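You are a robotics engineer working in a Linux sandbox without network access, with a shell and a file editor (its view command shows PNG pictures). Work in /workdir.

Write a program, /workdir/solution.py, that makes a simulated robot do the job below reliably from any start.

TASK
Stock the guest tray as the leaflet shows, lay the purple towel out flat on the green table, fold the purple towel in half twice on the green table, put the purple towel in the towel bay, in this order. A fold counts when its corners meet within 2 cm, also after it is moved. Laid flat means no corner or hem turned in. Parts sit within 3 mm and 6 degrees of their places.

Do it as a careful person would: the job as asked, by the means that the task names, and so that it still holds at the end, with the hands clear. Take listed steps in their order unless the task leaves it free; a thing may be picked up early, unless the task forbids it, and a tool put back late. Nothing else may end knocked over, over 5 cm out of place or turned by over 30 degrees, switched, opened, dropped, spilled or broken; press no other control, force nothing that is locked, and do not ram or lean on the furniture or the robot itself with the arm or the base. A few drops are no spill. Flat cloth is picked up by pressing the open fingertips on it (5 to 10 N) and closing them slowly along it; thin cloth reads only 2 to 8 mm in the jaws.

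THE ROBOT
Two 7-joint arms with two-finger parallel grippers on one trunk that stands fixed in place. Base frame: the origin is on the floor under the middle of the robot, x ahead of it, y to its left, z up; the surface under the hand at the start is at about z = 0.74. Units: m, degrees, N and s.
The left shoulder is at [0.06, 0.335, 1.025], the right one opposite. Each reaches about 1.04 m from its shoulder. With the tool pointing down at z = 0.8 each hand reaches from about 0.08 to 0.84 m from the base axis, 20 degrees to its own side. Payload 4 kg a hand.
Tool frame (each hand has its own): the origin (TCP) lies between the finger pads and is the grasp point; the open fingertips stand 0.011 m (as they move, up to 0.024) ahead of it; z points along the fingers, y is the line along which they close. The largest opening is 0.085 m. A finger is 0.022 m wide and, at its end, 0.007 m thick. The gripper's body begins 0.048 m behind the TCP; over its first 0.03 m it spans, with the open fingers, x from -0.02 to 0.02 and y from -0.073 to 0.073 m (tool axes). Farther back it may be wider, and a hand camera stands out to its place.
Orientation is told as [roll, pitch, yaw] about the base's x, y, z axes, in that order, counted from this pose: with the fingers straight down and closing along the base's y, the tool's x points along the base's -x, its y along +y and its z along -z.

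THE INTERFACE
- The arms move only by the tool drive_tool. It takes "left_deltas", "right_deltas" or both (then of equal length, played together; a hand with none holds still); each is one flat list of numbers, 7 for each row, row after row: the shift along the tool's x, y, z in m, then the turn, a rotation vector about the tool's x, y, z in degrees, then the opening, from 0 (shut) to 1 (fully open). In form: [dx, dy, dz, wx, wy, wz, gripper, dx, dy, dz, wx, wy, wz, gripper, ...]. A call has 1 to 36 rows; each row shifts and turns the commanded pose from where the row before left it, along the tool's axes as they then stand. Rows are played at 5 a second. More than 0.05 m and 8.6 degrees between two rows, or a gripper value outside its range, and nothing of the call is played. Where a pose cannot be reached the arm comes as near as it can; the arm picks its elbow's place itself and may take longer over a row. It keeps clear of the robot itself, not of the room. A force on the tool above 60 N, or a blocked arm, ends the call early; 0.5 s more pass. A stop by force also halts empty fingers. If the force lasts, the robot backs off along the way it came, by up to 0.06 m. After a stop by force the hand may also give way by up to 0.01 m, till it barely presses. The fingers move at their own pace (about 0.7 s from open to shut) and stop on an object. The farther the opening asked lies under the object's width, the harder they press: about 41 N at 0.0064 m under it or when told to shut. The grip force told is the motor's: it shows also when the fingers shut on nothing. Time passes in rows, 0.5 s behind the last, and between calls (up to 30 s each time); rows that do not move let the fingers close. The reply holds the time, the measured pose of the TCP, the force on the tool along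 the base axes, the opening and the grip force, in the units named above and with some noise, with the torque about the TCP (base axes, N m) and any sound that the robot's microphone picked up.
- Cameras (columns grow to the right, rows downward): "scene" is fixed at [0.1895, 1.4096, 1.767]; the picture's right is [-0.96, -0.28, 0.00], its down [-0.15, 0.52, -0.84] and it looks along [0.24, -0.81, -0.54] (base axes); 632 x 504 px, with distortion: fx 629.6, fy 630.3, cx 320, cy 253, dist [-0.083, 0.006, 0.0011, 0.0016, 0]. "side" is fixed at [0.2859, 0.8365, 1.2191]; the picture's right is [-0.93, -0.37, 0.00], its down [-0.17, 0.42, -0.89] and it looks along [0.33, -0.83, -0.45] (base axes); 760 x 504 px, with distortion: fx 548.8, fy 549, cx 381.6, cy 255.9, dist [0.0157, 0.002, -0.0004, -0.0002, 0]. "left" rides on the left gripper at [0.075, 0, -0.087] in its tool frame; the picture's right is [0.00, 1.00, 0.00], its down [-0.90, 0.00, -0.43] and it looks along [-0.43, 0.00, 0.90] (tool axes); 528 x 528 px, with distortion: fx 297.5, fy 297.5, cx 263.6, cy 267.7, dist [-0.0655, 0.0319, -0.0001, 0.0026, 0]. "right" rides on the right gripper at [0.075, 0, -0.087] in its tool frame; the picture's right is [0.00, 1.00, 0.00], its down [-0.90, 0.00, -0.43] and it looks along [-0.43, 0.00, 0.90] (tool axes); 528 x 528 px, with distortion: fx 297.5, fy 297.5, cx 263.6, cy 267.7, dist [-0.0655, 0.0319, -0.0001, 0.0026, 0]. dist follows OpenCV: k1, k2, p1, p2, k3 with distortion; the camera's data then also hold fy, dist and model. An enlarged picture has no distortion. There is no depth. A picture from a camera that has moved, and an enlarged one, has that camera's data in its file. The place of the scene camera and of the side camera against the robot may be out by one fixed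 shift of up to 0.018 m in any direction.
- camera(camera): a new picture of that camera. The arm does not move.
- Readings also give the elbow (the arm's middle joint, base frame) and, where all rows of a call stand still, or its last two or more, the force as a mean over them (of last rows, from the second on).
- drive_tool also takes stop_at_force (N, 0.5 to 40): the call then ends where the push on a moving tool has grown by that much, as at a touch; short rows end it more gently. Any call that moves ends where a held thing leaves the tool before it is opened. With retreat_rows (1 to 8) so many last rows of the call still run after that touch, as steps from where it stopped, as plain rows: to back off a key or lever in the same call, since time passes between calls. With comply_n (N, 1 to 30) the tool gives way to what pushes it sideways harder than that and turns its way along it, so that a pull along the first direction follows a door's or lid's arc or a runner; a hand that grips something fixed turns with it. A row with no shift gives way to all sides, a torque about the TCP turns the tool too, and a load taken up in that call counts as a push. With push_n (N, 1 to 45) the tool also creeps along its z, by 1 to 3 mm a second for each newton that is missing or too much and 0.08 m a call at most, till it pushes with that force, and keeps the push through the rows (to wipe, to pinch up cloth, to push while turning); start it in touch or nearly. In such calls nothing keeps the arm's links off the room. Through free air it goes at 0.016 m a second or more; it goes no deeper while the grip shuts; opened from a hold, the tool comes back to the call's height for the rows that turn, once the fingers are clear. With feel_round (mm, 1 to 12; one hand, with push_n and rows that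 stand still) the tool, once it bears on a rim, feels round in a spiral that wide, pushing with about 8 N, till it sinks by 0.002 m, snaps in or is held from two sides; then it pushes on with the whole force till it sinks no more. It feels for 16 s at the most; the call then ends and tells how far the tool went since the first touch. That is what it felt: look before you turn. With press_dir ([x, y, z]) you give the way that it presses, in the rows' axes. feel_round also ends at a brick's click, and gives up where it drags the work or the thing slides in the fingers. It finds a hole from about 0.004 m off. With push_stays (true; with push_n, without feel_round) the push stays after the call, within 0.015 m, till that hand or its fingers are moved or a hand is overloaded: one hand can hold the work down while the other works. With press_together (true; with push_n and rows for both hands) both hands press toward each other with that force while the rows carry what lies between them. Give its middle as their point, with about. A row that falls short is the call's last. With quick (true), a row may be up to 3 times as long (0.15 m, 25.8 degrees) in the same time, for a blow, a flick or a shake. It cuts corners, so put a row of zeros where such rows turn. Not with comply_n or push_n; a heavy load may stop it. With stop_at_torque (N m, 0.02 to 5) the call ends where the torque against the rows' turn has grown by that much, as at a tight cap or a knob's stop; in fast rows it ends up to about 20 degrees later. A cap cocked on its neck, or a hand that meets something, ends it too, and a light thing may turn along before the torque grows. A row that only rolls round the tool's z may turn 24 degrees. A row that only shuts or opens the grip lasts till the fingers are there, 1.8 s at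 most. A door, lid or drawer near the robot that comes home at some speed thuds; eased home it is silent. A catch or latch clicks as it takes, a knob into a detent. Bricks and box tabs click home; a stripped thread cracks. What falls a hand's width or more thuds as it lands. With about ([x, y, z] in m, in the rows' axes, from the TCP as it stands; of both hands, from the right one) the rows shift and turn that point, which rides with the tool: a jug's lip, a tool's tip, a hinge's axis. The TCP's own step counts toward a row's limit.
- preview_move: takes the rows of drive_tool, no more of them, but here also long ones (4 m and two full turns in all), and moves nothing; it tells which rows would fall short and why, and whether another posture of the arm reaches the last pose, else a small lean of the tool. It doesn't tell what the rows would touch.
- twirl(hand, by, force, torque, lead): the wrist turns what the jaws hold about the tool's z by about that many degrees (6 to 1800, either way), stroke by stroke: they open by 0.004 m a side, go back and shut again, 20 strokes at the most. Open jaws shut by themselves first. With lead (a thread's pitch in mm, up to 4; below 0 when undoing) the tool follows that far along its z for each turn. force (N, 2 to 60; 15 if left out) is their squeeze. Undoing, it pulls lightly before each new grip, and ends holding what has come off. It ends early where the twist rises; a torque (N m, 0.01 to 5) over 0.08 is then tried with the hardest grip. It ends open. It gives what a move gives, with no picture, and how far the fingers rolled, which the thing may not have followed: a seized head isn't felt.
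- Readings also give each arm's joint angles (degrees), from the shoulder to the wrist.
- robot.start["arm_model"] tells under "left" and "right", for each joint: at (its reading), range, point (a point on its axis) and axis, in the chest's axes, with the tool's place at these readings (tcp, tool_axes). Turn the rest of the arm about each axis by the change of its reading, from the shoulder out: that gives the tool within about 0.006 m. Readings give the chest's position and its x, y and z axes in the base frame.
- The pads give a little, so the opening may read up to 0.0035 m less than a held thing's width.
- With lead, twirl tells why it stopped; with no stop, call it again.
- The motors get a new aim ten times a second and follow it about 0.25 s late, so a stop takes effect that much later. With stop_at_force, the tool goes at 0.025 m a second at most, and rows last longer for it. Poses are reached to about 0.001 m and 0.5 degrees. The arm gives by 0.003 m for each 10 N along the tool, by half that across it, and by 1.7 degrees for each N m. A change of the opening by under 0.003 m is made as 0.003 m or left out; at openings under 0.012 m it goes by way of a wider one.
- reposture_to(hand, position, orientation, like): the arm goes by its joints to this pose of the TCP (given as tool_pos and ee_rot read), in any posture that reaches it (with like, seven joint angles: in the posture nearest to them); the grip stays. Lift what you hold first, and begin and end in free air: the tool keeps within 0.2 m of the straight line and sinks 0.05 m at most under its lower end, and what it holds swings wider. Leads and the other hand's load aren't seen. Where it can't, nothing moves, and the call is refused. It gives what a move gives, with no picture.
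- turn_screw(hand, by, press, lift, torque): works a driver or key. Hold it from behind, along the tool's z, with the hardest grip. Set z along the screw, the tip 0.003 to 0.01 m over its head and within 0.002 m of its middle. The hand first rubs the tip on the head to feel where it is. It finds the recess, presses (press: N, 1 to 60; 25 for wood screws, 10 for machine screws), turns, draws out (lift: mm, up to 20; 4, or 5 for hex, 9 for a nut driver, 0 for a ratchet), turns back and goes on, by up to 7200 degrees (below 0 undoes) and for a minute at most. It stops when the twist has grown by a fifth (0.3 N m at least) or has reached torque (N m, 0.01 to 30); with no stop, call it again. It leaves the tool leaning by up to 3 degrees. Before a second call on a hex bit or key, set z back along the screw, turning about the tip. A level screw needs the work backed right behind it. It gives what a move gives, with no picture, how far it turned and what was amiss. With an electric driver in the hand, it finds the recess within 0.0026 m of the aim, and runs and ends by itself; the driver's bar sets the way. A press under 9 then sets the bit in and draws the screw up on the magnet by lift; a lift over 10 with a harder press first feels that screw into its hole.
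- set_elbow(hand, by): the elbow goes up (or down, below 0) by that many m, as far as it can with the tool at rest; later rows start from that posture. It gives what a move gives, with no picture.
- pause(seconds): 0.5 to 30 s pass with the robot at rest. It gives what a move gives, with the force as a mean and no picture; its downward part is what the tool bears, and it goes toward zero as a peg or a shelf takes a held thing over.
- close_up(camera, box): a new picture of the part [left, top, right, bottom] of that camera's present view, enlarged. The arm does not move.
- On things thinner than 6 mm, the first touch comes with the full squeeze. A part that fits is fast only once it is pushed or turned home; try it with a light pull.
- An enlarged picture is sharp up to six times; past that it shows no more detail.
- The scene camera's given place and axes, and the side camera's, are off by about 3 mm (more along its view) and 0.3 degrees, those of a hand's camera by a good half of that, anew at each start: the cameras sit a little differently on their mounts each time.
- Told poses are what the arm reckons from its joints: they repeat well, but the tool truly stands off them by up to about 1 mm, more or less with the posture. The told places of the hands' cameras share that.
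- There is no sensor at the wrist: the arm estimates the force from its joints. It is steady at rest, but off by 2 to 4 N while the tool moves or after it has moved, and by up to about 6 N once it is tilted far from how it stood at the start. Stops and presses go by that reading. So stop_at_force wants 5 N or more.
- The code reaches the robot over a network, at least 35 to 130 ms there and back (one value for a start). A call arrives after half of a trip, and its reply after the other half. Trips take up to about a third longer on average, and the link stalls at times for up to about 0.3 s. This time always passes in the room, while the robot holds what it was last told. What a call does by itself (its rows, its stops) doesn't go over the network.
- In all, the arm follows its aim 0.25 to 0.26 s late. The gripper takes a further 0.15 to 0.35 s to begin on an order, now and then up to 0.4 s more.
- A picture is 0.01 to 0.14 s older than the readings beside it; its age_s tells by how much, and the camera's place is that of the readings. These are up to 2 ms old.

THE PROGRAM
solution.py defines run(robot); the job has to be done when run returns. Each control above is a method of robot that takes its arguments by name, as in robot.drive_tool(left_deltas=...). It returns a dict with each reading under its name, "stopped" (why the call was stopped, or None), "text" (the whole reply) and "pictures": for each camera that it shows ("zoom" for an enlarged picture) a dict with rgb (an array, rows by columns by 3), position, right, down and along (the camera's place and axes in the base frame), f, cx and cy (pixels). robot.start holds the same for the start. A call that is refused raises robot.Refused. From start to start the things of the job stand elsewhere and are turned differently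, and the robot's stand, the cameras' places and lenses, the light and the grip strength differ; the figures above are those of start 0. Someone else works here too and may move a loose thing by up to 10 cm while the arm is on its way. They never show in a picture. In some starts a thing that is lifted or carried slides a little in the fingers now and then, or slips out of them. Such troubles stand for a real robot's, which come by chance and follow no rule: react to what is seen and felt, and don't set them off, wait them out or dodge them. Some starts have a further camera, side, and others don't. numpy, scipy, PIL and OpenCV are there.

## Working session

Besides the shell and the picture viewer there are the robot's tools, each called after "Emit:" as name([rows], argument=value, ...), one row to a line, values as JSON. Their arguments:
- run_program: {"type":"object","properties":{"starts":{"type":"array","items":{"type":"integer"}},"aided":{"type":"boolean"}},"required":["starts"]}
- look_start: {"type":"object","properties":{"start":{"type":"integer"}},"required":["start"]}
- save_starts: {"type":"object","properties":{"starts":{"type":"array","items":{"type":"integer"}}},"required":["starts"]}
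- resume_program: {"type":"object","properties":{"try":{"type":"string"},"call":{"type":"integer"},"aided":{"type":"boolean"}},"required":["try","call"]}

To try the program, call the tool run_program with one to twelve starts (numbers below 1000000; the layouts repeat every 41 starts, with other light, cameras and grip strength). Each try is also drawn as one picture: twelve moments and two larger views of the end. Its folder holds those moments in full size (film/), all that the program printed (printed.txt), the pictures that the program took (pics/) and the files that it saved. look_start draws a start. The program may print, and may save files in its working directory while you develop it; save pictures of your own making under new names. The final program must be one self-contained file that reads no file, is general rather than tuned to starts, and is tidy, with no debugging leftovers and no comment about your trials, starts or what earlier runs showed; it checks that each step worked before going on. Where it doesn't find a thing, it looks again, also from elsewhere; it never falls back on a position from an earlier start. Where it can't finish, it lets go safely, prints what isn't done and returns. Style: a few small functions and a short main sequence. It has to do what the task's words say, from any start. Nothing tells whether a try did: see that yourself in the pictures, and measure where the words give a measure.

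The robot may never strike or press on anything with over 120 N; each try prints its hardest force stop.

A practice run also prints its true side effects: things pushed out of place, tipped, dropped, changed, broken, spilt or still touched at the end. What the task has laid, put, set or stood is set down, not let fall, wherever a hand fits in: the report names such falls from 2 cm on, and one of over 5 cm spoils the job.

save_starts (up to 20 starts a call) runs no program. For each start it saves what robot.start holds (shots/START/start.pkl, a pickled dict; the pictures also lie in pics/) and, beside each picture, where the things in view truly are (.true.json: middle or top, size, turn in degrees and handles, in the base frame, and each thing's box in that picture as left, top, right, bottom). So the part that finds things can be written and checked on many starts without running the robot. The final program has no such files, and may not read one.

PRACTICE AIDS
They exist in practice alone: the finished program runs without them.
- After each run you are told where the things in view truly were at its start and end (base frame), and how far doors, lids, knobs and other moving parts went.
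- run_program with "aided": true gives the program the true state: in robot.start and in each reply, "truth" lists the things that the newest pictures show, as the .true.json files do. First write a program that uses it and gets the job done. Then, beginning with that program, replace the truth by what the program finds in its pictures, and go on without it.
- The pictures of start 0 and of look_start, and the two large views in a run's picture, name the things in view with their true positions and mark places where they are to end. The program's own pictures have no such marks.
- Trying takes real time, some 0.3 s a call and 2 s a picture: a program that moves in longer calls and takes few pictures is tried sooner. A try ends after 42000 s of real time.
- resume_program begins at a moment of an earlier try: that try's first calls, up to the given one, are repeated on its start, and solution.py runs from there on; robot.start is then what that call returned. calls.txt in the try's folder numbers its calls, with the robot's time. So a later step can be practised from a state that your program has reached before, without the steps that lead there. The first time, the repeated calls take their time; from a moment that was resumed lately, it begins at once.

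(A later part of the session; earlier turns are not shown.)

```bash
cd /workdir && cat src/a_geometry.py src/b_motion.py src/c_shapes.py
```

```text
"""Stock the guest tray, then flatten, fold and stow the towel.

The left hand fetches each part to a free spot of the table, and the right hand seats it in the
tray. Everything is located by fitting shape models to the pictures of the hand cameras.
Units are metres, degrees and newtons; poses are 4 x 4 matrices in the base frame.
"""
import copy
import itertools
from contextlib import suppress
from dataclasses import dataclass, replace
from functools import cached_property, lru_cache

import cv2
import numpy as np
from scipy import ndimage
from scipy.spatial.transform import Rotation

X, Y, Z = np.eye(3)
TABLE = 0.74
JAWS = 0.085
DOWN = np.diag([-1.0, 1.0, -1.0])


class Trouble(Exception):
    """A step did not work out; the scene has to be looked at again."""


# ---------------------------------------------------------------- geometry

def unit(v):
    return v / np.maximum(np.linalg.norm(v, axis=-1, keepdims=True), 1e-12)


def flat(v):
    return np.asarray(v, float) * (1, 1, 0)


def distance(a, b):
    return float(np.linalg.norm(np.asarray(a) - b))


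def heading(v):
    return np.degrees(np.arctan2(v[1], v[0]))


def nearest_turn(angle, to):
    """The same direction as this angle, within half a turn of another."""
    return to + (angle - to + 180) % 360 - 180


def angle_between(a, b):
    return np.degrees(np.arccos(np.clip(unit(a) @ unit(b), -1, 1)))


def turn(axis, degrees=1.0):
    return Rotation.from_rotvec(np.asarray(axis, float) * degrees, degrees=True).as_matrix()


def rotvec(rotation):
    return Rotation.from_matrix(rotation).as_rotvec(degrees=True)


def pose(position=(0, 0, 0), rotation=np.eye(3)):
    result = np.eye(4)
    result[:3, :3], result[:3, 3] = rotation, position
    return result


def place(frame, points):
    return np.asarray(points) @ frame[:3, :3].T + frame[:3, 3]


def moved(frame, shift):
    return pose(shift) @ frame


def inverse(frame):
    return np.linalg.inv(frame)


def swing(start, end):
    """The shortest rotation, as a vector in degrees, that takes one direction to another."""
    return unit(np.cross(start, end)) * angle_between(start, end)


def tilt_of(frame):
    return angle_between(frame[:3, 2], Z)


def lies(frame):
    return abs(frame[2, 2]) < 0.5


def levelled(rotation):
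    """The nearest rotation that has one of its axes upright."""
    axis = rotation[:, abs(rotation[2]).argmax()]
    return turn(swing(axis, Z * np.sign(axis[2]))) @ rotation


def tool_pose(position, yaw, lean=(0, 0, 0)):
    return pose(position, turn(lean) @ turn(Z, yaw) @ DOWN)


def yaw_and_lean(tool):
    lean = swing(-Z, tool[:3, 2])
    return heading(turn(lean).T @ tool[:3, :3] @ -X), lean


# ---------------------------------------------------------------- moving the arms

UPPER_ARM, FOREARM, WRIST_TO_TOOL = 0.421, 0.314, 0.3095


def tip_ahead(width):
    """How far the fingertips stand ahead of the tool point at this opening."""
    return 0.024 - 0.013 * (width / JAWS) ** 2


class Hand:
    """One arm: the pose that it was last sent to, and the rows that wait to be played."""

    def __init__(self, arms, name, side):
        self.arms, self.name, self.side = arms, name, side
        self.shoulder = np.array([0.06, 0.335 * side, 1.025])
        self.opening = min(self.reading('width'), JAWS)
        self.load = self.held = None  # the part in the jaws, and its pose in the tool's frame
        self.resume()

    def reading(self, what):
        return self.arms.latest[f'{self.name}_{what}']

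    def measured(self):
        rotation = Rotation.from_euler('xyz', self.reading('ee_rot'), degrees=True).as_matrix()
        return pose(self.reading('tool_pos'), rotation @ DOWN)

    def holds(self):
        return self.reading('grip_force') > 5 and self.reading('width') > self.opening + 0.001

    def resume(self):
        """Carry on from where the arm really is."""
        self.rows, self.aim = [], self.measured()
        self.yaw = self.unwound(self.aim, self.reading('joint angles')[6])

    def wrist_and_elbow(self, tool):
        """Where they are from the shoulder at this pose, with the elbow up."""
        arm = tool[:3, 3] - WRIST_TO_TOOL * tool[:3, 2] - self.shoulder
        along = min((arm @ arm + UPPER_ARM ** 2 - FOREARM ** 2) / (2 * np.linalg.norm(arm)), UPPER_ARM)
        return arm, unit(arm) * along + unit(Z - unit(arm) * unit(arm)[2]) * np.sqrt(UPPER_ARM ** 2 - along ** 2)

    def posture(self, tool):
        """Bearing, span, wrist bend, forearm roll and wrist winding at this pose, with the elbow up."""
        arm, elbow = self.wrist_and_elbow(tool)
        hinge = np.cross(tool[:3, 2], arm - elbow) @ tool[:3, :3]
        winding = nearest_turn(self.side * (90 - heading(hinge)), 15)
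        roll = angle_between(tool[:3, :3] @ hinge, np.cross(arm, Z))
        return heading(arm), np.linalg.norm(arm), angle_between(arm - elbow, tool[:3, 2]), roll, winding

    def unwound(self, tool, winding=15):
        """The yaw of a pose, counted so that the wrist is wound about this much there."""
        bearing, *_, exact = self.posture(tool)
        return nearest_turn(yaw_and_lean(tool)[0], bearing + 180 - self.side * nearest_turn(exact, winding))

    def reaches(self, tool):
        _, span, bend, roll, winding = self.posture(tool)
        return 0.275 < span < 0.72 and 18 < bend < 110 and roll < 85 and -158 < winding < 188

    def path(self, start, yaw, goal, stride, rows=1):
        """Evenly spaced poses from start (at this unwound yaw) to goal, and the yaw at the end."""
        end = self.unwound(goal)
        if abs(nearest_turn(end, yaw) - yaw) < 5:
            end = nearest_turn(end, yaw)
        lean, last_lean = yaw_and_lean(start)[1], yaw_and_lean(goal)[1]
        turning = np.hypot(end - yaw, distance(lean, last_lean)) * 1.06
        count = int(max(rows, np.ceil(distance(start[:3, 3], goal[:3, 3]) / stride), np.ceil(turning / 8)))
        return [tool_pose(start[:3, 3] + (goal[:3, 3] - start[:3, 3]) * t, yaw + (end - yaw) * t,
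                          lean + (last_lean - lean) * t) for t in np.arange(1, count + 1) / count], end

    def step(self, goal, opening=None):
        """Queue one row."""
        change = inverse(self.aim) @ goal
        self.opening = self.opening if opening is None else float(np.clip(opening, 0, JAWS))
        self.rows.append([*change[:3, 3], *rotvec(change[:3, :3]), self.opening / JAWS])
        self.aim = goal

    def go(self, goal, opening=None, stride=0.045, rows=1):
        """Queue a straight move."""
        poses, self.yaw = self.path(self.aim, self.yaw, goal, stride, rows)
        for each in poses:
            self.step(each, opening)
        return self

    def shift(self, by, opening=None, stride=0.045):
        return self.go(moved(self.aim, by), opening, stride)

    def grip(self, opening):
        self.step(self.aim, opening)
        self.play()

    def reposture(self, tool):
        """Go to a pose by the joints, ending with the elbow up."""
        bearing, _, bend, _, winding = self.posture(tool)
        angles = Rotation.from_matrix(tool[:3, :3] @ DOWN).as_euler('xyz', degrees=True)
        self.arms.call('reposture_to', hand=self.name, position=tool[:3, 3].tolist(), orientation=angles.tolist(),
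                       like=[-float(bearing), 20, 0, 80, 0, float(bend), float(winding)])
        self.resume()

    def play(self, **options):
        return self.arms.play(**options)

    def arrive(self):
        """Run the queued rows, and raise the elbow again if it has sunk on the way."""
        self.play()
        sunk = self.shoulder[2] + self.wrist_and_elbow(self.aim)[1][2] - self.reading('elbow')[2]
        if sunk > 0.035:
            note('elbow', self.name, round(sunk, 3), self.reading('joint angles'))  #dev
            with suppress(Trouble):
                self.arms.call('set_elbow', hand=self.name, by=float(sunk))
            self.resume()
            note('   ->', self.reading('joint angles'))  #dev


class Arms:
    """Plays the queued rows of both hands together and keeps the newest readings."""

    def __init__(self, robot):
        self.robot, self.latest = robot, robot.start
        self.left, self.right = self.hands = Hand(self, 'left', 1), Hand(self, 'right', -1)

    def call(self, control, **arguments):
        try:
            reply = getattr(self.robot, control)(**arguments)
        except self.robot.Refused as refusal:
            for hand in self.hands:
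                hand.resume()
            raise Trouble(f'{control} was refused: {refusal}') from refusal
        self.latest = reply if 'left_tool_pos' in reply else self.latest
        return reply

    def play(self, **options):
        """Run the queued rows. With options the tool may feel its way; tells why it stopped."""
        inject(self, options)  #dev
        movers = [hand for hand in self.hands if hand.rows]
        stopped = None
        while not stopped and any(hand.rows for hand in movers):
            count = min(36, max(len(hand.rows) for hand in movers))
            deltas = {}
            for hand in movers:
                rows = (hand.rows + [[0] * 6 + [hand.opening / JAWS]] * count)[:count]
                deltas[f'{hand.name}_deltas'] = [float(value) for row in rows for value in row]
                hand.rows = hand.rows[count:]
            stopped = self.call('drive_tool', **deltas, **options)['stopped']
        for hand in movers:
            error = inverse(hand.aim) @ hand.measured()
            if not options and (np.linalg.norm(error[:3, 3]) > 0.012 or np.linalg.norm(rotvec(error[:3, :3])) > 5):
                stopped = stopped or f'the {hand.name} hand fell short'
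            hand.resume()
        if stopped and 'force on the tool changed' not in stopped and 'feel_round' not in options: note('stopped:', stopped, [l for l in self.latest['text'].split('\n') if 'reach' in l])  #dev
        if stopped and not options:
            raise Trouble(stopped)
        return stopped


# ---------------------------------------------------------------- shapes (sizes given in mm)

def loop(length, width, corner, height, at=(0, 0)):
    """The outline of a level rectangle with rounded corners."""
    points = []
    for quarter, (sx, sy) in enumerate([(1, 1), (-1, 1), (-1, -1), (1, -1)]):
        for angle in np.radians(90 * quarter + np.linspace(0, 90, 2 + int(min(corner, 10)))):
            points.append([at[0] + sx * (length / 2 - corner) + corner * np.cos(angle),
                           at[1] + sy * (width / 2 - corner) + corner * np.sin(angle), height])
    return np.array(points) / 1000


def ring(diameter, height, at=(0, 0)):
    return loop(diameter, diameter, diameter / 2, height, at)


def prism(length, width, corner, bottom, top, at=(0, 0)):
    return np.vstack([loop(length, width, corner, bottom, at), loop(length, width, corner, top, at)])


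def lathed(*profile):
    return np.vstack([ring(diameter, height) for diameter, height in profile])


@dataclass(eq=False)
class Shape:
    """Convex solids, rims that are darker inside, and a colour range (hue, saturation, value)."""
    solids: list
    rims: list
    colour: tuple
    symmetry: int  # the turn after which it looks the same; 0 if round
    blocks: list = None  # what the hand must avoid, if not the solids
    label: tuple = None  # the angles from its -y between which a bottle is lettered

    @cached_property
    def points(self):
        return np.vstack(self.solids)

    @cached_property
    def size(self):
        return np.ptp(self.points, axis=0)

    @cached_property
    def middle(self):
        return Z * (self.points[:, 2].min() + self.size[2] / 2)

    def lit(self, attitude):
        """The same shape, allowed to look brighter if it is tipped over, with its sides to the light."""
        return self if attitude[2, 2] > 0.7 else replace(self, colour=(*self.colour[:2], (self.colour[2][0], 1.5)))

    def bare(self, above=0):
        """The same shape in any colour, and only as much of it as stands above a height."""
        return replace(self, solids=[np.maximum(solid, (-1, -1, above)) for solid in self.solids], colour=ANY_COLOUR)


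ANY_COLOUR = ((0, 360), (0, 1), (0, 9))


def bottle(colour, label):
    return Shape([lathed((28, 0), (30, 1), (30, 65), (20, 71.5)), lathed((20, 71.5), (20, 86))], [], colour, 0, label=label)


CUP = Shape([lathed((55, 0), (56, 1), (56, 74.3), (54.6, 75))], [ring(50, 75)], ((125, 175), (0.18, 0.6), (0.08, 0.62)), 0)
LID = Shape([lathed((46, 0), (48, 6)), lathed((58, 6), (58, 9), (16, 13)), lathed((15, 13), (15, 26), (13, 28))], [],
            ((110, 190), (0.02, 0.32), (0.5, 1.5)), 0)
BOX = Shape([np.vstack([prism(24, 18, 1, 0.7, 159.3), prism(22.6, 16.6, 0.5, 0, 160)]), prism(23.4, 17.4, 0.5, 159.6, 159.7)], [],
            ((37, 85), (0.14, 0.52), (0.23, 1.3)), 180)
DISH = Shape([np.vstack([loop(65, 41, 1.5, 0), loop(71.4, 47.4, 4.7, 1.3), prism(74, 50, 6, 4.5, 18)])], [loop(68.6, 44.6, 3, 18)],
             ((0, 360), (0, 0.15), (0.55, 1.5)), 180)
SOAP = Shape([np.vstack([prism(62, 38, 5, 3, 21), prism(56, 32, 2, 0, 24)])], [], ((38, 75), (0.42, 1), (0.45, 1.5)), 180)
BLUE_BOTTLE = bottle(((178, 225), (0.25, 1), (0.25, 1.3)), (-59, 61))
PINK_BOTTLE = bottle(((320, 375), (0.14, 0.8), (0.25, 1.3)), (-57, 51))
LEAFLET = Shape([np.vstack([loop(420, 193, 0, 0), loop(420, 2, 0, 265, (0, 70))])], [], ((0, 360), (0, 0.16), (0.5, 1.5)), 360,
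                [prism(420, 193 - 0.63 * low, 0, low, low + 26.5, (0, 0.315 * low)) for low in np.arange(10) * 26.5])
PADS = Shape([prism(21.8, 37.5, 4.9, 42.6, 49.05)[:, [0, 2, 1]] * (1, side, 1) + (0.0004, 0, -0.008) for side in (1, -1)],
             [], ANY_COLOUR, 360)

TRAY_TOP = 26
CUP_HOLE, DISH_RECESS, BAY = (-62, 135), (-58, 66), (0, -70)
BOX_SLOTS, BOTTLE_HOLES = [(12, 142), (72, 142)], [(14, 66), (76, 66)]
TRAY = Shape([prism(210, 350, 0.5, 0, TRAY_TOP)],
             [ring(57.6, TRAY_TOP, CUP_HOLE), loop(75.6, 51.6, 0, TRAY_TOP, DISH_RECESS), loop(198, 198, 0, TRAY_TOP, BAY)]
             + [loop(25.6, 19.6, 0, TRAY_TOP, at) for at in BOX_SLOTS]
             + [ring(31.5, TRAY_TOP, at) for at in BOTTLE_HOLES], ((15, 44), (0.33, 0.85), (0.15, 1.1)), 360,
             [prism(210, 350, 0, 0, 5)] + [prism(*size, 0, 0, TRAY_TOP, at) for size, at in [
                 ((210, 146), (0, 102)), ((210, 6), (0, -172)), ((6, 350), (102, 0)), ((6, 350), (-102, 0))]])
BOARD = Shape([prism(200, 300, 0, 0, 7)], [], ((0, 360), (0, 0.3), (0.14, 0.52)), 180)
HOLDER = Shape([prism(36, 30, 0, 0, 20)], [], None, 180)
TOWEL_COLOUR = ((235, 300), (0.12, 1), (0.08, 1.2))
TABLE_COLOUR = ((120, 168), (0.12, 0.32), (0.45, 1.05))


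def hand_blocks(width):
    """Boxes (low corner, high corner) in the tool frame that hold the gripper at this opening."""
    inner, tip = width * 500, tip_ahead(width) * 1000
    finger = [((-8, inner, tip - 8), (8, inner + 7, tip)),
              ((-11, inner, tip - 38), (11, inner + 7, tip - 3)),
              ((-8, inner, tip - 38), (8, inner + 13, tip - 8)),
              ((-18, max(inner - 1, 0), tip - 60), (18, inner + 31, tip - 38)),
              ((-20, 0, -100), (20, 64 + inner / 4.5, -48))]
    mirrored = [((a[0], -b[1], a[2]), (b[0], -a[1], b[2])) for a, b in finger]
    behind = [((-55, -38, -125), (38, 38, -80)), ((38, -24, -122), (102, 24, -82)),
              ((-47, -47, -300), (47, 47, -125)), ((47, -45, -170), (82, 45, -138))]
    return np.array(finger + mirrored + behind) / 1000
```

```bash
cd /workdir && cat src/d_vision.py src/e_scene.py
```

```text
# ---------------------------------------------------------------- pictures

CAMERA_MOUNT = np.array([0.075, 0, -0.087])
FAINT_EDGE = 0.005
SURE, LIKELY = 0.6, 0.42  # match scores
CELL = 0.004
GRID = np.array([[(x, y, TABLE) for y in np.arange(-0.92, 0.8, CELL)] for x in np.arange(0.16, 1.08, CELL)])


class View:
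    """An undistorted picture from a hand camera, with a mask of where the gripper is not."""

    def __init__(self, picture, tool, width, mount, balance=1):
        lens = np.array([[picture['f'], 0, picture['cx']], [0, picture.get('fy', picture['f']), picture['cy']], [0, 0, 1]])
        self.rgb = cv2.undistort(np.float32(picture['rgb'][..., :3] / 255 * balance), lens, np.array(picture.get('dist', [0.0] * 5)))
        self.position = place(tool, mount)
        self.matrix = lens @ np.array([picture['right'], picture['down'], picture['along']])
        self.free = np.ones(self.rgb.shape[:2], np.uint8)
        for block in hand_blocks(width)[:10]:
            corners = np.array(list(itertools.product(*block.T)))
            self.fill(self.free, place(tool, corners), 0)
        self.free = cv2.erode(self.free, np.ones((5, 5), np.uint8), borderValue=0)

    def depth(self, points):
        return (points - self.position) @ self.matrix[2]

    def project(self, points):
        scaled = (points - self.position) @ self.matrix.T
        return scaled[..., :2] / np.maximum(scaled[..., 2:], 0.004)

    def pixels_per_metre(self, point):
        return np.linalg.norm(np.cross(self.matrix[0], self.matrix[2])) / max(self.depth(point), 0.05)

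    def on_level(self, pixels, height):
        """Where the rays through these pixels meet a level plane."""
        rays = np.insert(np.asarray(pixels, float), 2, 1, axis=-1) @ np.linalg.inv(self.matrix).T
        return self.position + rays * (height - self.position[2]) / np.minimum(rays[..., 2:], -1e-3)

    def fill(self, image, points, value):
        cv2.fillConvexPoly(image, cv2.convexHull(np.int32(np.round(self.project(points)))), value)

    def sees(self, points):
        return sample(self.free, self.project(points), cv2.INTER_NEAREST) > 0

    def without(self, things):
        """The same view with the outlines of these things masked out."""
        view = copy.copy(self)
        view.free = self.free.copy()
        for thing in things:
            for solid in thing.shape.solids:
                grown = solid + 0.002 * unit(solid - solid.mean(0))
                self.fill(view.free, place(thing.frame, grown), 0)
        view.edges = self.edges * view.free
        return view

    def table_colour(self):
        pixels = np.argwhere(self.free[::6, ::6])[:, ::-1] * 6
        x, y, _ = self.on_level(pixels, TABLE).T
        colours = self.rgb[pixels[:, 1], pixels[:, 0]][(x > 0.3) & (x < 0.85) & (abs(y) < 0.65)]
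        greenness = np.log(colours[:, 1] / (np.maximum(colours[:, 0], colours[:, 2]) + 0.02) + 0.02)
        return np.median(colours[greenness > np.percentile(greenness, 65)], axis=0)

    def coloured(self, colour):
        """The mask of the pixels within a colour range."""
        (low, high), saturation, value = colour
        hue, s, v = np.moveaxis(self.hsv, -1, 0)
        return np.float32(((hue - low) % 360 <= high - low) & (s >= saturation[0]) & (s <= saturation[1])
                          & (v >= value[0]) & (v <= value[1])) * self.free

    @cached_property
    def hsv(self):
        return cv2.cvtColor(cv2.GaussianBlur(self.rgb, (0, 0), 1.0), cv2.COLOR_RGB2HSV)

    @cached_property
    def tones(self):
        """Brightness and two colour differences; the colours weigh more, as shadows lack them."""
        mix = np.float32([[0.33, 0.34, 0.33], [1.5, -1.5, 0], [0.75, 0.75, -1.5]])
        return cv2.GaussianBlur(np.sqrt(self.rgb + 0.02) @ mix.T, (0, 0), 0.7)

    @cached_property
    def edges(self):
        """How much each pixel looks like an edge, for eight directions of its normal."""
        across, down = (cv2.Sobel(self.tones, cv2.CV_32F, *order, scale=1 / 8) for order in ((1, 0), (0, 1)))
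        total = (across ** 2 + down ** 2).sum(-1)
        maps = []
        for angle in np.float32(np.arange(8) * np.pi / 8):
            power = ((across * np.cos(angle) + down * np.sin(angle)) ** 2).sum(-1)
            maps.append(cv2.GaussianBlur((power / (total + FAINT_EDGE ** 2)) ** 2, (0, 0), 0.8) * self.free)
        return np.array(maps)


def sample(image, pixels, method=cv2.INTER_LINEAR):
    grid = np.float32(pixels).reshape(-1, pixels.shape[-2] if pixels.ndim > 2 else 1, 2)
    return cv2.remap(image, grid, None, method).reshape(pixels.shape[:-1] + image.shape[2:])


def along_loop(view, corners):
    """Evenly spaced points on a closed line, and its outward normals in the picture."""
    corners = np.vstack([corners, corners[:1]])
    pixels = view.project(corners)
    sides = np.diff(pixels, axis=0)
    run = np.concatenate([[0], np.cumsum(np.linalg.norm(sides, axis=1) + 1e-6)])
    count = int(np.clip(run[-1] / 3, 8, 150))
    stations = (np.arange(count) + 0.5) * run[-1] / count
    side = np.searchsorted(run, stations) - 1
    part = ((stations - run[side]) / np.diff(run)[side])[:, None]
    depth = np.maximum(view.depth(corners), 0.004)[:, None]
    part = part * depth[side] / (part * depth[side] + (1 - part) * depth[side + 1])
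    sense = np.sign(cv2.contourArea(np.float32(pixels), True))
    return corners[side] + part * (corners[side + 1] - corners[side]), unit(sides[side, ::-1] * (sense, -sense))


def outline(shape, frame, view):
    """The edges of a shape in a view: points, picture normals and whether each lies on a rim."""
    found, covers = [], []
    for solid in sorted((place(frame, solid) for solid in shape.solids), key=lambda s: distance(s.mean(0), view.position)):
        pixels = np.float32(view.project(solid))
        hull = cv2.convexHull(pixels, returnPoints=False)[:, 0]
        points, normals = along_loop(view, solid[hull])
        shown = np.array([all(cv2.pointPolygonTest(cover, tuple(pixel), True) < -1 for cover in covers)
                          for pixel in view.project(points)])
        found.append((points[shown], normals[shown], np.zeros(shown.sum(), bool)))
        covers.append(pixels[hull])
    if unit(view.position - place(frame, 2 * shape.middle)) @ frame[:3, 2] > 0.15:
        for rim in shape.rims:
            points, normals = along_loop(view, place(frame, rim))
            found.append((points, normals, np.ones(len(points), bool)))
    return [np.concatenate(column) for column in zip(*found)]


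def nearest_edges(view, pixels, normals, on_rim, reach):
    """How far along each normal the picture's edge lies, in pixels, and how clear it is (0 to 1)."""
    steps = np.arange(-reach - 1, reach + 1.1, 0.5)
    lines = pixels[:, None] + normals[:, None] * steps[:, None]
    sideways = normals[:, None, ::-1] * (1, -1)
    profile = sum(sample(view.tones, lines + sideways * side) for side in (-1, 0, 1)) / 3
    slope = profile[:, 2:] - profile[:, :-2]
    strength = np.where(on_rim[:, None], np.maximum(slope[..., 0], 0), np.linalg.norm(slope, axis=-1))
    before, here, after, steps = strength[:, :-2], strength[:, 1:-1], strength[:, 2:], steps[2:-2]
    clarity = here / (here + 3 * FAINT_EDGE) * (here >= before) * (here > after)
    best = np.arange(len(pixels)), np.argmax(clarity * np.exp(-0.5 * (steps / reach) ** 2), axis=1)
    bend = np.minimum(before + after - 2 * here, -1e-9)[best]
    return steps[best[1]] + np.clip(0.25 * (before - after)[best] / bend, -0.25, 0.25), clarity[best] ** 2


def refine(shape, frame, views, slack, axes=np.eye(3)):
    """Fit a shape's edges to the pictures. Slack: how far it may shift (mm) and turn on each axis."""
    scaled = np.kron(np.eye(2), axes) / np.concatenate([np.array(slack[:3]) / 1000, np.radians(slack[3:])])
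    stiffness, change = scaled @ scaled.T, np.zeros(6)
    for reach in (4, 3, 3, 2, 2, 1.5, 1.5):
        middle = place(frame, shape.middle)
        system, pull = stiffness, -stiffness @ change
        for view in views:
            points, normals, on_rim = outline(shape, frame, view)
            pixels = view.project(points)
            offsets, weights = nearest_edges(view, pixels, normals, on_rim, reach)
            weights *= view.sees(points) / (1 + (2.5 * offsets / reach) ** 2) ** 2
            gain = (normals @ view.matrix[:2] - (normals * pixels).sum(1)[:, None] * view.matrix[2]) / view.depth(points)[:, None]
            gain = np.hstack([gain, np.cross(points - middle, gain)])
            system, pull = system + gain.T @ (gain * weights[:, None]), pull + gain.T @ (offsets * weights)
        step = np.linalg.solve(system, pull)
        change += step
        frame = pose(middle + step[:3], turn(np.degrees(step[3:]))) @ pose(-middle) @ frame
    return frame


def likeness(shape, frame, layers, shifts):
    """How well the pictures show the shape's edges and colour (0 to 1), for each shift of it."""
    edge = tint = weight = np.full(len(shifts), 1e-9)
    middle = place(frame, shape.middle)
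    for view, edges, colour in layers:
        if view.depth(middle) < 0.03:
            continue
        points, normals, on_rim = outline(shape, frame, view)
        enough = min(0.6, 100 / len(points))
        stride = 1 + len(points) // 110 if len(shifts) > 1 else 1
        points, normals, on_rim = points[::stride], normals[::stride], on_rim[::stride]
        pixels = np.clip(np.round(view.project(points + shifts[:, None])), 0, np.array(colour.shape[::-1]) - 1)
        columns, rows = np.moveaxis(np.int32(pixels), -1, 0)
        directions = np.int32(np.round(np.arctan2(normals[:, 1], normals[:, 0]) / np.pi * 8)) % 8
        seen = view.free[rows, columns].mean(1)
        trust = seen ** 2 / view.depth(middle)
        edge = edge + trust * edges[directions, rows, columns].mean(1) / np.maximum(seen, enough)
        inner = view.project((points + 0.35 * (middle - points))[::2] + shifts[:, None])
        filled = sample(colour, inner).mean(1) / np.maximum(sample(view.free, inner).mean(1), 0.05)
        tint, weight = tint + trust * np.minimum(filled / 0.6, 1), weight + trust
    return edge * (0.2 + 0.8 * tint / weight) / (weight + 0.03)


def sweep(shape, guesses, views, radius, pitch, shun=()):
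    """Slide each guess over a level grid; (score, pose) for the best place of each, best first."""
    steps = np.arange(-round(radius / pitch), round(radius / pitch) + 1) * pitch
    shifts = np.array([(x, y, 0) for x in steps for y in steps])
    layers = []
    for view in views:
        blur = np.ones((1 + 2 * int(0.6 * pitch * view.pixels_per_metre(guesses[0][:3, 3])),) * 2, np.uint8)
        layers.append((view, np.array([cv2.dilate(edges, blur) for edges in view.edges]), view.coloured(shape.colour)))
    found = []
    for guess in guesses:
        scores = likeness(shape, guess, layers, shifts)
        for other in shun:
            scores[np.linalg.norm(place(guess, shape.middle) + shifts - other, axis=1) < 0.022] = 0
        found.append((scores.max(), moved(guess, shifts[scores.argmax()])))
    return sorted(found, key=lambda entry: -entry[0])


def rocked(shape, frame, turns):
    """The pose turned about the shape's middle by each of these rotation vectors."""
    middle = place(frame, shape.middle)
    return [pose(middle, turn(by)) @ pose(-middle) @ frame for by in turns]


def match(shape, guesses, views, radius, slack, shun=(), axes=np.eye(3)):
    """The score and pose of the best fit within a radius of one of the guesses."""
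    coarse = min(shape.size.max() / 30, radius / 3)
    fine = min(coarse / 2.3, 2.5 / max(view.pixels_per_metre(guesses[0][:3, 3]) for view in views))
    rough = [frame for _, frame in sweep(shape, guesses, views, radius, coarse, shun)[:4]]
    if min(slack[3:5]) > 5:
        rough += rocked(shape, rough[0], [turn(Z, yaw) @ X * tilt for tilt in (8, 16) for yaw in range(0, 360, 45)])
    close = [frame for _, frame in sweep(shape, rough, views, 1.9 * coarse, fine, shun)[:4]]
    fitted = [refine(shape, frame, views, slack, axes) for frame in close]
    return sweep(shape, fitted, views, 0, 1e-4, shun)[0]


def contrast(view, frame, points, plain, normals):
    """How much whiter points on a part are than plain ones near them, and how squarely the view faces them."""
    whiteness = np.log(view.rgb.min(-1) + 0.05)
    points, plain = place(frame, points), place(frame, plain)
    facing = (unit(view.position - points) * (normals @ frame[:3, :3].T)).sum(-1) * view.sees(points) * view.sees(plain)
    return (sample(whiteness, view.project(points)) - sample(whiteness, view.project(plain))).mean(0), facing.mean(0)


def by_label(shape, frame, view):
    """A bottle's pose, spun so that its label is where the view shows it, or else on the hidden side."""
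    normals = np.array([turn(Z, angle) @ -Y for angle in range(360)])
    band = 0.015 * normals + Z * np.arange(0.042, 0.0515, 0.001)[:, None, None]
    ink, facing = contrast(view, frame, band, band * (1, 1, 0.5) + 0.035 * Z, normals)
    evidence = (np.clip(ink, 0, 0.16) - 0.08) * np.maximum(unit(facing) - 0.02, 0) ** 2 - 1e-4 * unit(facing)
    spins = (np.arange(360)[:, None] + np.arange(*shape.label)) % 360
    return frame @ pose(rotation=turn(Z, evidence[spins].sum(1).argmax()))


def by_print(frame, views):
    """A toothbrush box's pose, turned end for end if its dark characters are not on its upper half."""
    normals = np.array([Y, -Y])
    marks = np.array([(x, 0, z) for x in (-0.006, -0.004, 0.004, 0.006) for z in np.arange(0.105, 0.14, 0.002)])[:, None] + 0.009 * normals
    seen = [contrast(view, frame, marks, marks * (1, 1, -1) + 0.16 * Z, normals) for view in views]
    lighter = sum(ink @ np.maximum(facing - 0.1, 0) for ink, facing in seen)
    return frame @ pose(0.16 * Z, turn(Y, 180)) if lighter > 0 else frame


def overhead(views, images, points):
    """The mean of some picture-sized images at these points, over the views that show them."""
    total = sum(sample(image, view.project(points)) for view, image in zip(views, images))
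    return total / np.maximum(sum(view.sees(points) * 1.0 for view in views), 1)


def candidates(shape, views, height, zone):
    """Points at this height where the shape's colour and edges come together, likeliest first."""
    points, cells = flat(GRID) + Z * height, shape.size.max() / CELL
    evidence = [view.coloured(shape.colour) * cv2.blur(view.edges.max(0), (5, 5)) for view in views]
    density = ndimage.gaussian_filter(overhead(views, evidence, points) * zone, cells / 3.5)
    peaks = (density == ndimage.maximum_filter(density, int(0.6 * cells))) & (density > 0.08 * density.max())
    return points[peaks][np.argsort(-density[peaks])]


def resting(shape, rotation, point, floor):
    """The pose in which the shape, so turned, lies on a floor with its middle over a point."""
    frame = pose(flat(point), rotation) @ pose(-shape.middle)
    return moved(frame, Z * (floor - place(frame, shape.points)[:, 2].min()))


def best_of(matches):
    """The first match that is beyond doubt, or else the best one."""
    best = 0, None
    for score, frame in matches:
        best = (score, frame) if score > best[0] else best
        if score > SURE:
            break
    return best


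def search(shape, views, zone, tip, floor, slack, tries, shun=()):
    """Matches for a shape that rests on a floor within a zone, tipped by a given rotation."""
    size = shape.size.max()
    upright = abs(tip[2, 2]) > 0.99
    yaws = np.arange(0, (shape.symmetry or 1) if upright else 360, 7.5 if size > 0.2 or not upright else 15)
    height = place(resting(shape, tip, Z, floor), shape.middle)[2]
    for point in candidates(shape, views, height, zone)[:tries]:
        near = [view for view in views if view.sees(point + flat(shape.points)).any()]
        guesses = [resting(shape, turn(Z, yaw) @ tip, point, floor) for yaw in yaws]
        yield match(shape.lit(tip), guesses, near, 0.45 * size, slack, shun) if near else (0, None)


def camera_mount(shots):
    """Where a hand camera really sits on its hand, from how it shows the open fingertips."""
    picture, tool, _ = shots[-1]
    brightest = np.max([shot[0]['rgb'] for shot in shots], axis=0)
    view = View({**picture, 'rgb': np.clip(brightest, 85, 150)}, tool, JAWS, CAMERA_MOUNT)
    view.free[:] = 1
    guesses = [moved(tool, Z * height) for height in np.arange(-0.005, 0.0051, 0.001)]
    fitted = refine(PADS, sweep(PADS, guesses, [view], 0.006, 0.0004)[0][1], [view], (3, 3, 3, 0.05, 0.05, 0.05))
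    return CAMERA_MOUNT - place(inverse(tool), fitted[:3, 3])

# ---------------------------------------------------------------- the scene

@dataclass(eq=False)
class Thing:
    name: str
    shape: Shape
    frame: np.ndarray = None  # where it was last seen
    lost: bool = True

    @property
    def middle(self):
        return place(self.frame, self.shape.middle)

    def covers(self, points):
        """Whether points lie within its footprint."""
        return self.frame is not None and (abs(place(inverse(self.frame), points)) < self.shape.size / 2)[..., :2].all(-1)


@dataclass(eq=False)
class Part(Thing):
    seat: tuple = None  # where it belongs, in the tray's frame (mm)
    rim: float = TRAY_TOP  # the height at which it enters its seat (mm)
    pinch: float = 0  # how high above its foot the fingertips end (mm)
    width: float = None  # what the jaws close on, if it is round (mm)
    seated: bool = False

    @property
    def depth(self):
        """How far it goes into its seat."""
        return (self.rim - self.seat[2]) / 1000


def parts_in_order():
    """The leaflet's steps."""
    return [Part('cup', CUP, seat=(*CUP_HOLE, 14), pinch=52, width=56),
            Part('lid', LID, seat=(*CUP_HOLE, 83), rim=89, pinch=15.5, width=15),
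            *[Part('toothbrush box', BOX, seat=(*slot, 5), pinch=126) for slot in BOX_SLOTS],
            Part('soap dish', DISH, seat=(*DISH_RECESS, 21), pinch=9),
            Part('soap', SOAP, seat=(*DISH_RECESS, 24), rim=39, pinch=16),
            Part('shampoo', BLUE_BOTTLE, seat=(*BOTTLE_HOLES[0], 5), pinch=50, width=30),
            Part('body wash', PINK_BOTTLE, seat=(*BOTTLE_HOLES[1], 5), pinch=50, width=30)]


LOOKOUTS = [((0.41, 0.14), (0.41, -0.2)), ((0.61, 0.28), (0.63, -0.36)), ((0.45, 0.38), (0.48, -0.52))]
TOUR_SHIFTS = [(0, 0), (0, -0.03), (0.06, -0.08), (-0.03, 0.07)]
LEVEL = (20, 20, 1, 0.2, 0.2, 5)
LOOSE = (10, 10, 4, 8, 8, 15)
TIPPED = [turn(Y, 90), turn(X, 90), turn(X, 180)]


class Scene:
    """What the hand cameras have shown of the table and the things on it."""

    def __init__(self, arms):
        self.arms = arms
        self.tray, self.board, self.leaflet = Thing('tray', TRAY), Thing('board', BOARD), Thing('leaflet', LEAFLET)
        self.parts = parts_in_order()
        self.holders = []
        self.mounts, self.balances = {}, {}
        self.table = self.bare = self.towel = np.zeros(GRID.shape[:2], bool)
        self.tours = 0

    def shoot(self, hand):
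        picture = self.arms.call('camera', camera=hand.name)['pictures'][hand.name]
        hand.resume()
        return picture, hand.aim, min(hand.reading('width'), JAWS)

    def look(self, hand):
        return View(*self.shoot(hand), self.mounts[hand], self.balances[hand])

    def lookout(self, hand, spot, height=1.1):
        """A pose from which the hand's camera looks out over the table."""
        point = np.array([*spot, height])
        return tool_pose(point, heading(point - hand.shoulder) + 30 * hand.side)

    def tour(self):
        """Pictures from all lookouts, taken from somewhat other places on each tour."""
        shift = TOUR_SHIFTS[self.tours % len(TOUR_SHIFTS)]
        self.tours += 1
        shots = {hand: [] for hand in self.arms.hands}
        for spots in LOOKOUTS:
            for hand, spot in zip(self.arms.hands, spots):
                travel(self, hand, within_reach(hand, self.lookout(hand, np.add(spot, shift))), JAWS)
            self.arms.play()
            for hand in self.arms.hands:
                shots[hand].append(self.shoot(hand))
        return shots

    def settle_in(self):
        """Take a known posture, calibrate both cameras and find everything."""
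        for hand, spot in zip(self.arms.hands, LOOKOUTS[0]):
            hand.reposture(self.lookout(hand, spot))
        shots = self.tour()
        for hand, taken in shots.items():
            self.mounts[hand] = camera_mount(taken)
            table = np.median([View(*shot, self.mounts[hand]).table_colour() for shot in taken], axis=0)
            self.balances[hand] = np.array([0.6, 0.75, 0.66]) / table
        self.survey(shots)
        self.holders = [Thing('holder', HOLDER, part.frame) for part in self.parts if part.shape is BOX and not part.lost]

    def survey(self, shots):
        """Find everything in the pictures of a tour."""
        views = [View(*shot, self.mounts[hand], self.balances[hand]) for hand in shots for shot in shots[hand]]
        self.map_table(views)
        for thing in (self.tray, self.board):
            self.update(thing, views)
        if self.leaflet.lost:
            self.find_leaflet(views)
        for part in sorted(self.parts, key=lambda part: part.lost):
            if part.seated:
                part.frame = pose(self.seat(part)[:3, 3], part.frame[:3, :3])
            else:
                self.update(part, views)

    def seat(self, part):
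        return self.tray.frame @ pose(np.array(part.seat) / 1000)

    @property
    def bay(self):
        return self.tray.frame @ pose(np.array([*BAY, 5]) / 1000)

    def map_table(self, views):
        """Renew, where these views show it, the maps of the table top, its bare parts and the towel."""
        seen = np.any([view.sees(GRID) for view in views], axis=0)
        green = overhead(views, [view.coloured(TABLE_COLOUR) for view in views], GRID) > 0.3
        purple = overhead(views, [view.coloured(TOWEL_COLOUR) for view in views], GRID + 0.01 * Z) > 0.4
        if not self.table.any():
            self.table = cv2.fillConvexPoly(np.uint8(self.table), cv2.convexHull(cv2.findNonZero(np.uint8(largest(green)))), 1) > 0
        self.bare = np.where(seen, green, self.bare) & self.table
        self.towel = largest(np.where(seen, purple, self.towel) & self.table)

    def find_leaflet(self, views):
        """Its foot is the longest edge of a large white patch that faces the robot."""
        white = overhead(views, [view.coloured(LEAFLET.colour) for view in views], GRID) > 0.5
        patch = largest(ndimage.binary_closing(white & self.table & (GRID[..., 0] > 0.55), iterations=2))
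        if patch.sum() * CELL ** 2 > 0.01:
            corners = polygon(patch)
            sides = [(a, b) for a, b in zip(corners, np.roll(corners, -1, axis=0)) if abs(heading(b - a) + 90) < 40]
            for a, b in sorted(sides, key=lambda side: distance(*side))[-1:]:
                guess = pose((a + b) / 2, turn(Z, heading(b - a))) @ pose(Y * LEAFLET.size[1] / 2)
                self.leaflet.frame, self.leaflet.lost = match(LEAFLET, [guess], views, 0.04, LEVEL)[1], False

    def others(self, part):
        """The middles of the parts that this one must not be taken for."""
        return [other.middle for other in self.parts
                if other is not part and not other.lost and {other.shape.size[0], part.shape.size[0]} != STACKED]

    def sightings(self, thing, views):
        """Matches for a thing: first where it was, then anywhere on the table in any attitude."""
        shape = thing.shape
        if not isinstance(thing, Part):
            if thing.frame is not None:
                yield match(shape, [thing.frame], views, 0.01, LEVEL)
            yield from search(shape, views, self.table, np.eye(3), TABLE, LEVEL, 3)
            return
        shun, zone = self.others(thing), ndimage.binary_dilation(self.table, iterations=6)
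        if thing.frame is not None:
            yield match(shape.lit(thing.frame), [thing.frame], views, 0.012, LOOSE, shun)
        for floor in (TABLE + 0.005, TABLE + 0.025):
            yield from search(shape, views, zone, np.eye(3), floor, LOOSE, 14 if shape is LID else 6, shun)
            for tips in (TIPPED[:2 if shape.symmetry else 1], TIPPED[2:]):
                for found in zip(*(search(shape, views, zone, tip, floor, LOOSE, 3, shun) for tip in tips)):
                    score, frame = max(found, key=lambda entry: entry[0])
                    yield 0.9 * score, frame

    def update(self, thing, views):
        """Find a thing in these views. One that is out of their sight stays as it was known."""
        if thing.frame is not None and not thing.lost:
            points = place(thing.frame, thing.shape.points)
            if max(view.sees(points).mean() for view in views) < 0.7:
                return
        score, frame = best_of(self.sightings(thing, views))
        note('update', thing.name, round(score, 2), frame is not None and show(frame))  #dev
        thing.lost = score < LIKELY
        if not thing.lost:
            thing.frame = by_print(frame, views) if thing.shape is BOX and lies(frame) else frame


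def largest(mask):
    labels, count = ndimage.label(ndimage.binary_opening(mask))
    return labels == 1 + np.argmax(np.bincount(labels.ravel(), minlength=2)[1:])


def polygon(mask, tolerance=0.008):
    """The corners of the convex outline of a patch of the table's grid, counterclockwise."""
    hull = cv2.convexHull(np.float32(GRID[mask][:, :2]))
    return np.insert(np.float64(cv2.approxPolyDP(hull, tolerance, True)[:, 0]), 2, TABLE, axis=1)


STACKED = {DISH.size[0], SOAP.size[0]}
```

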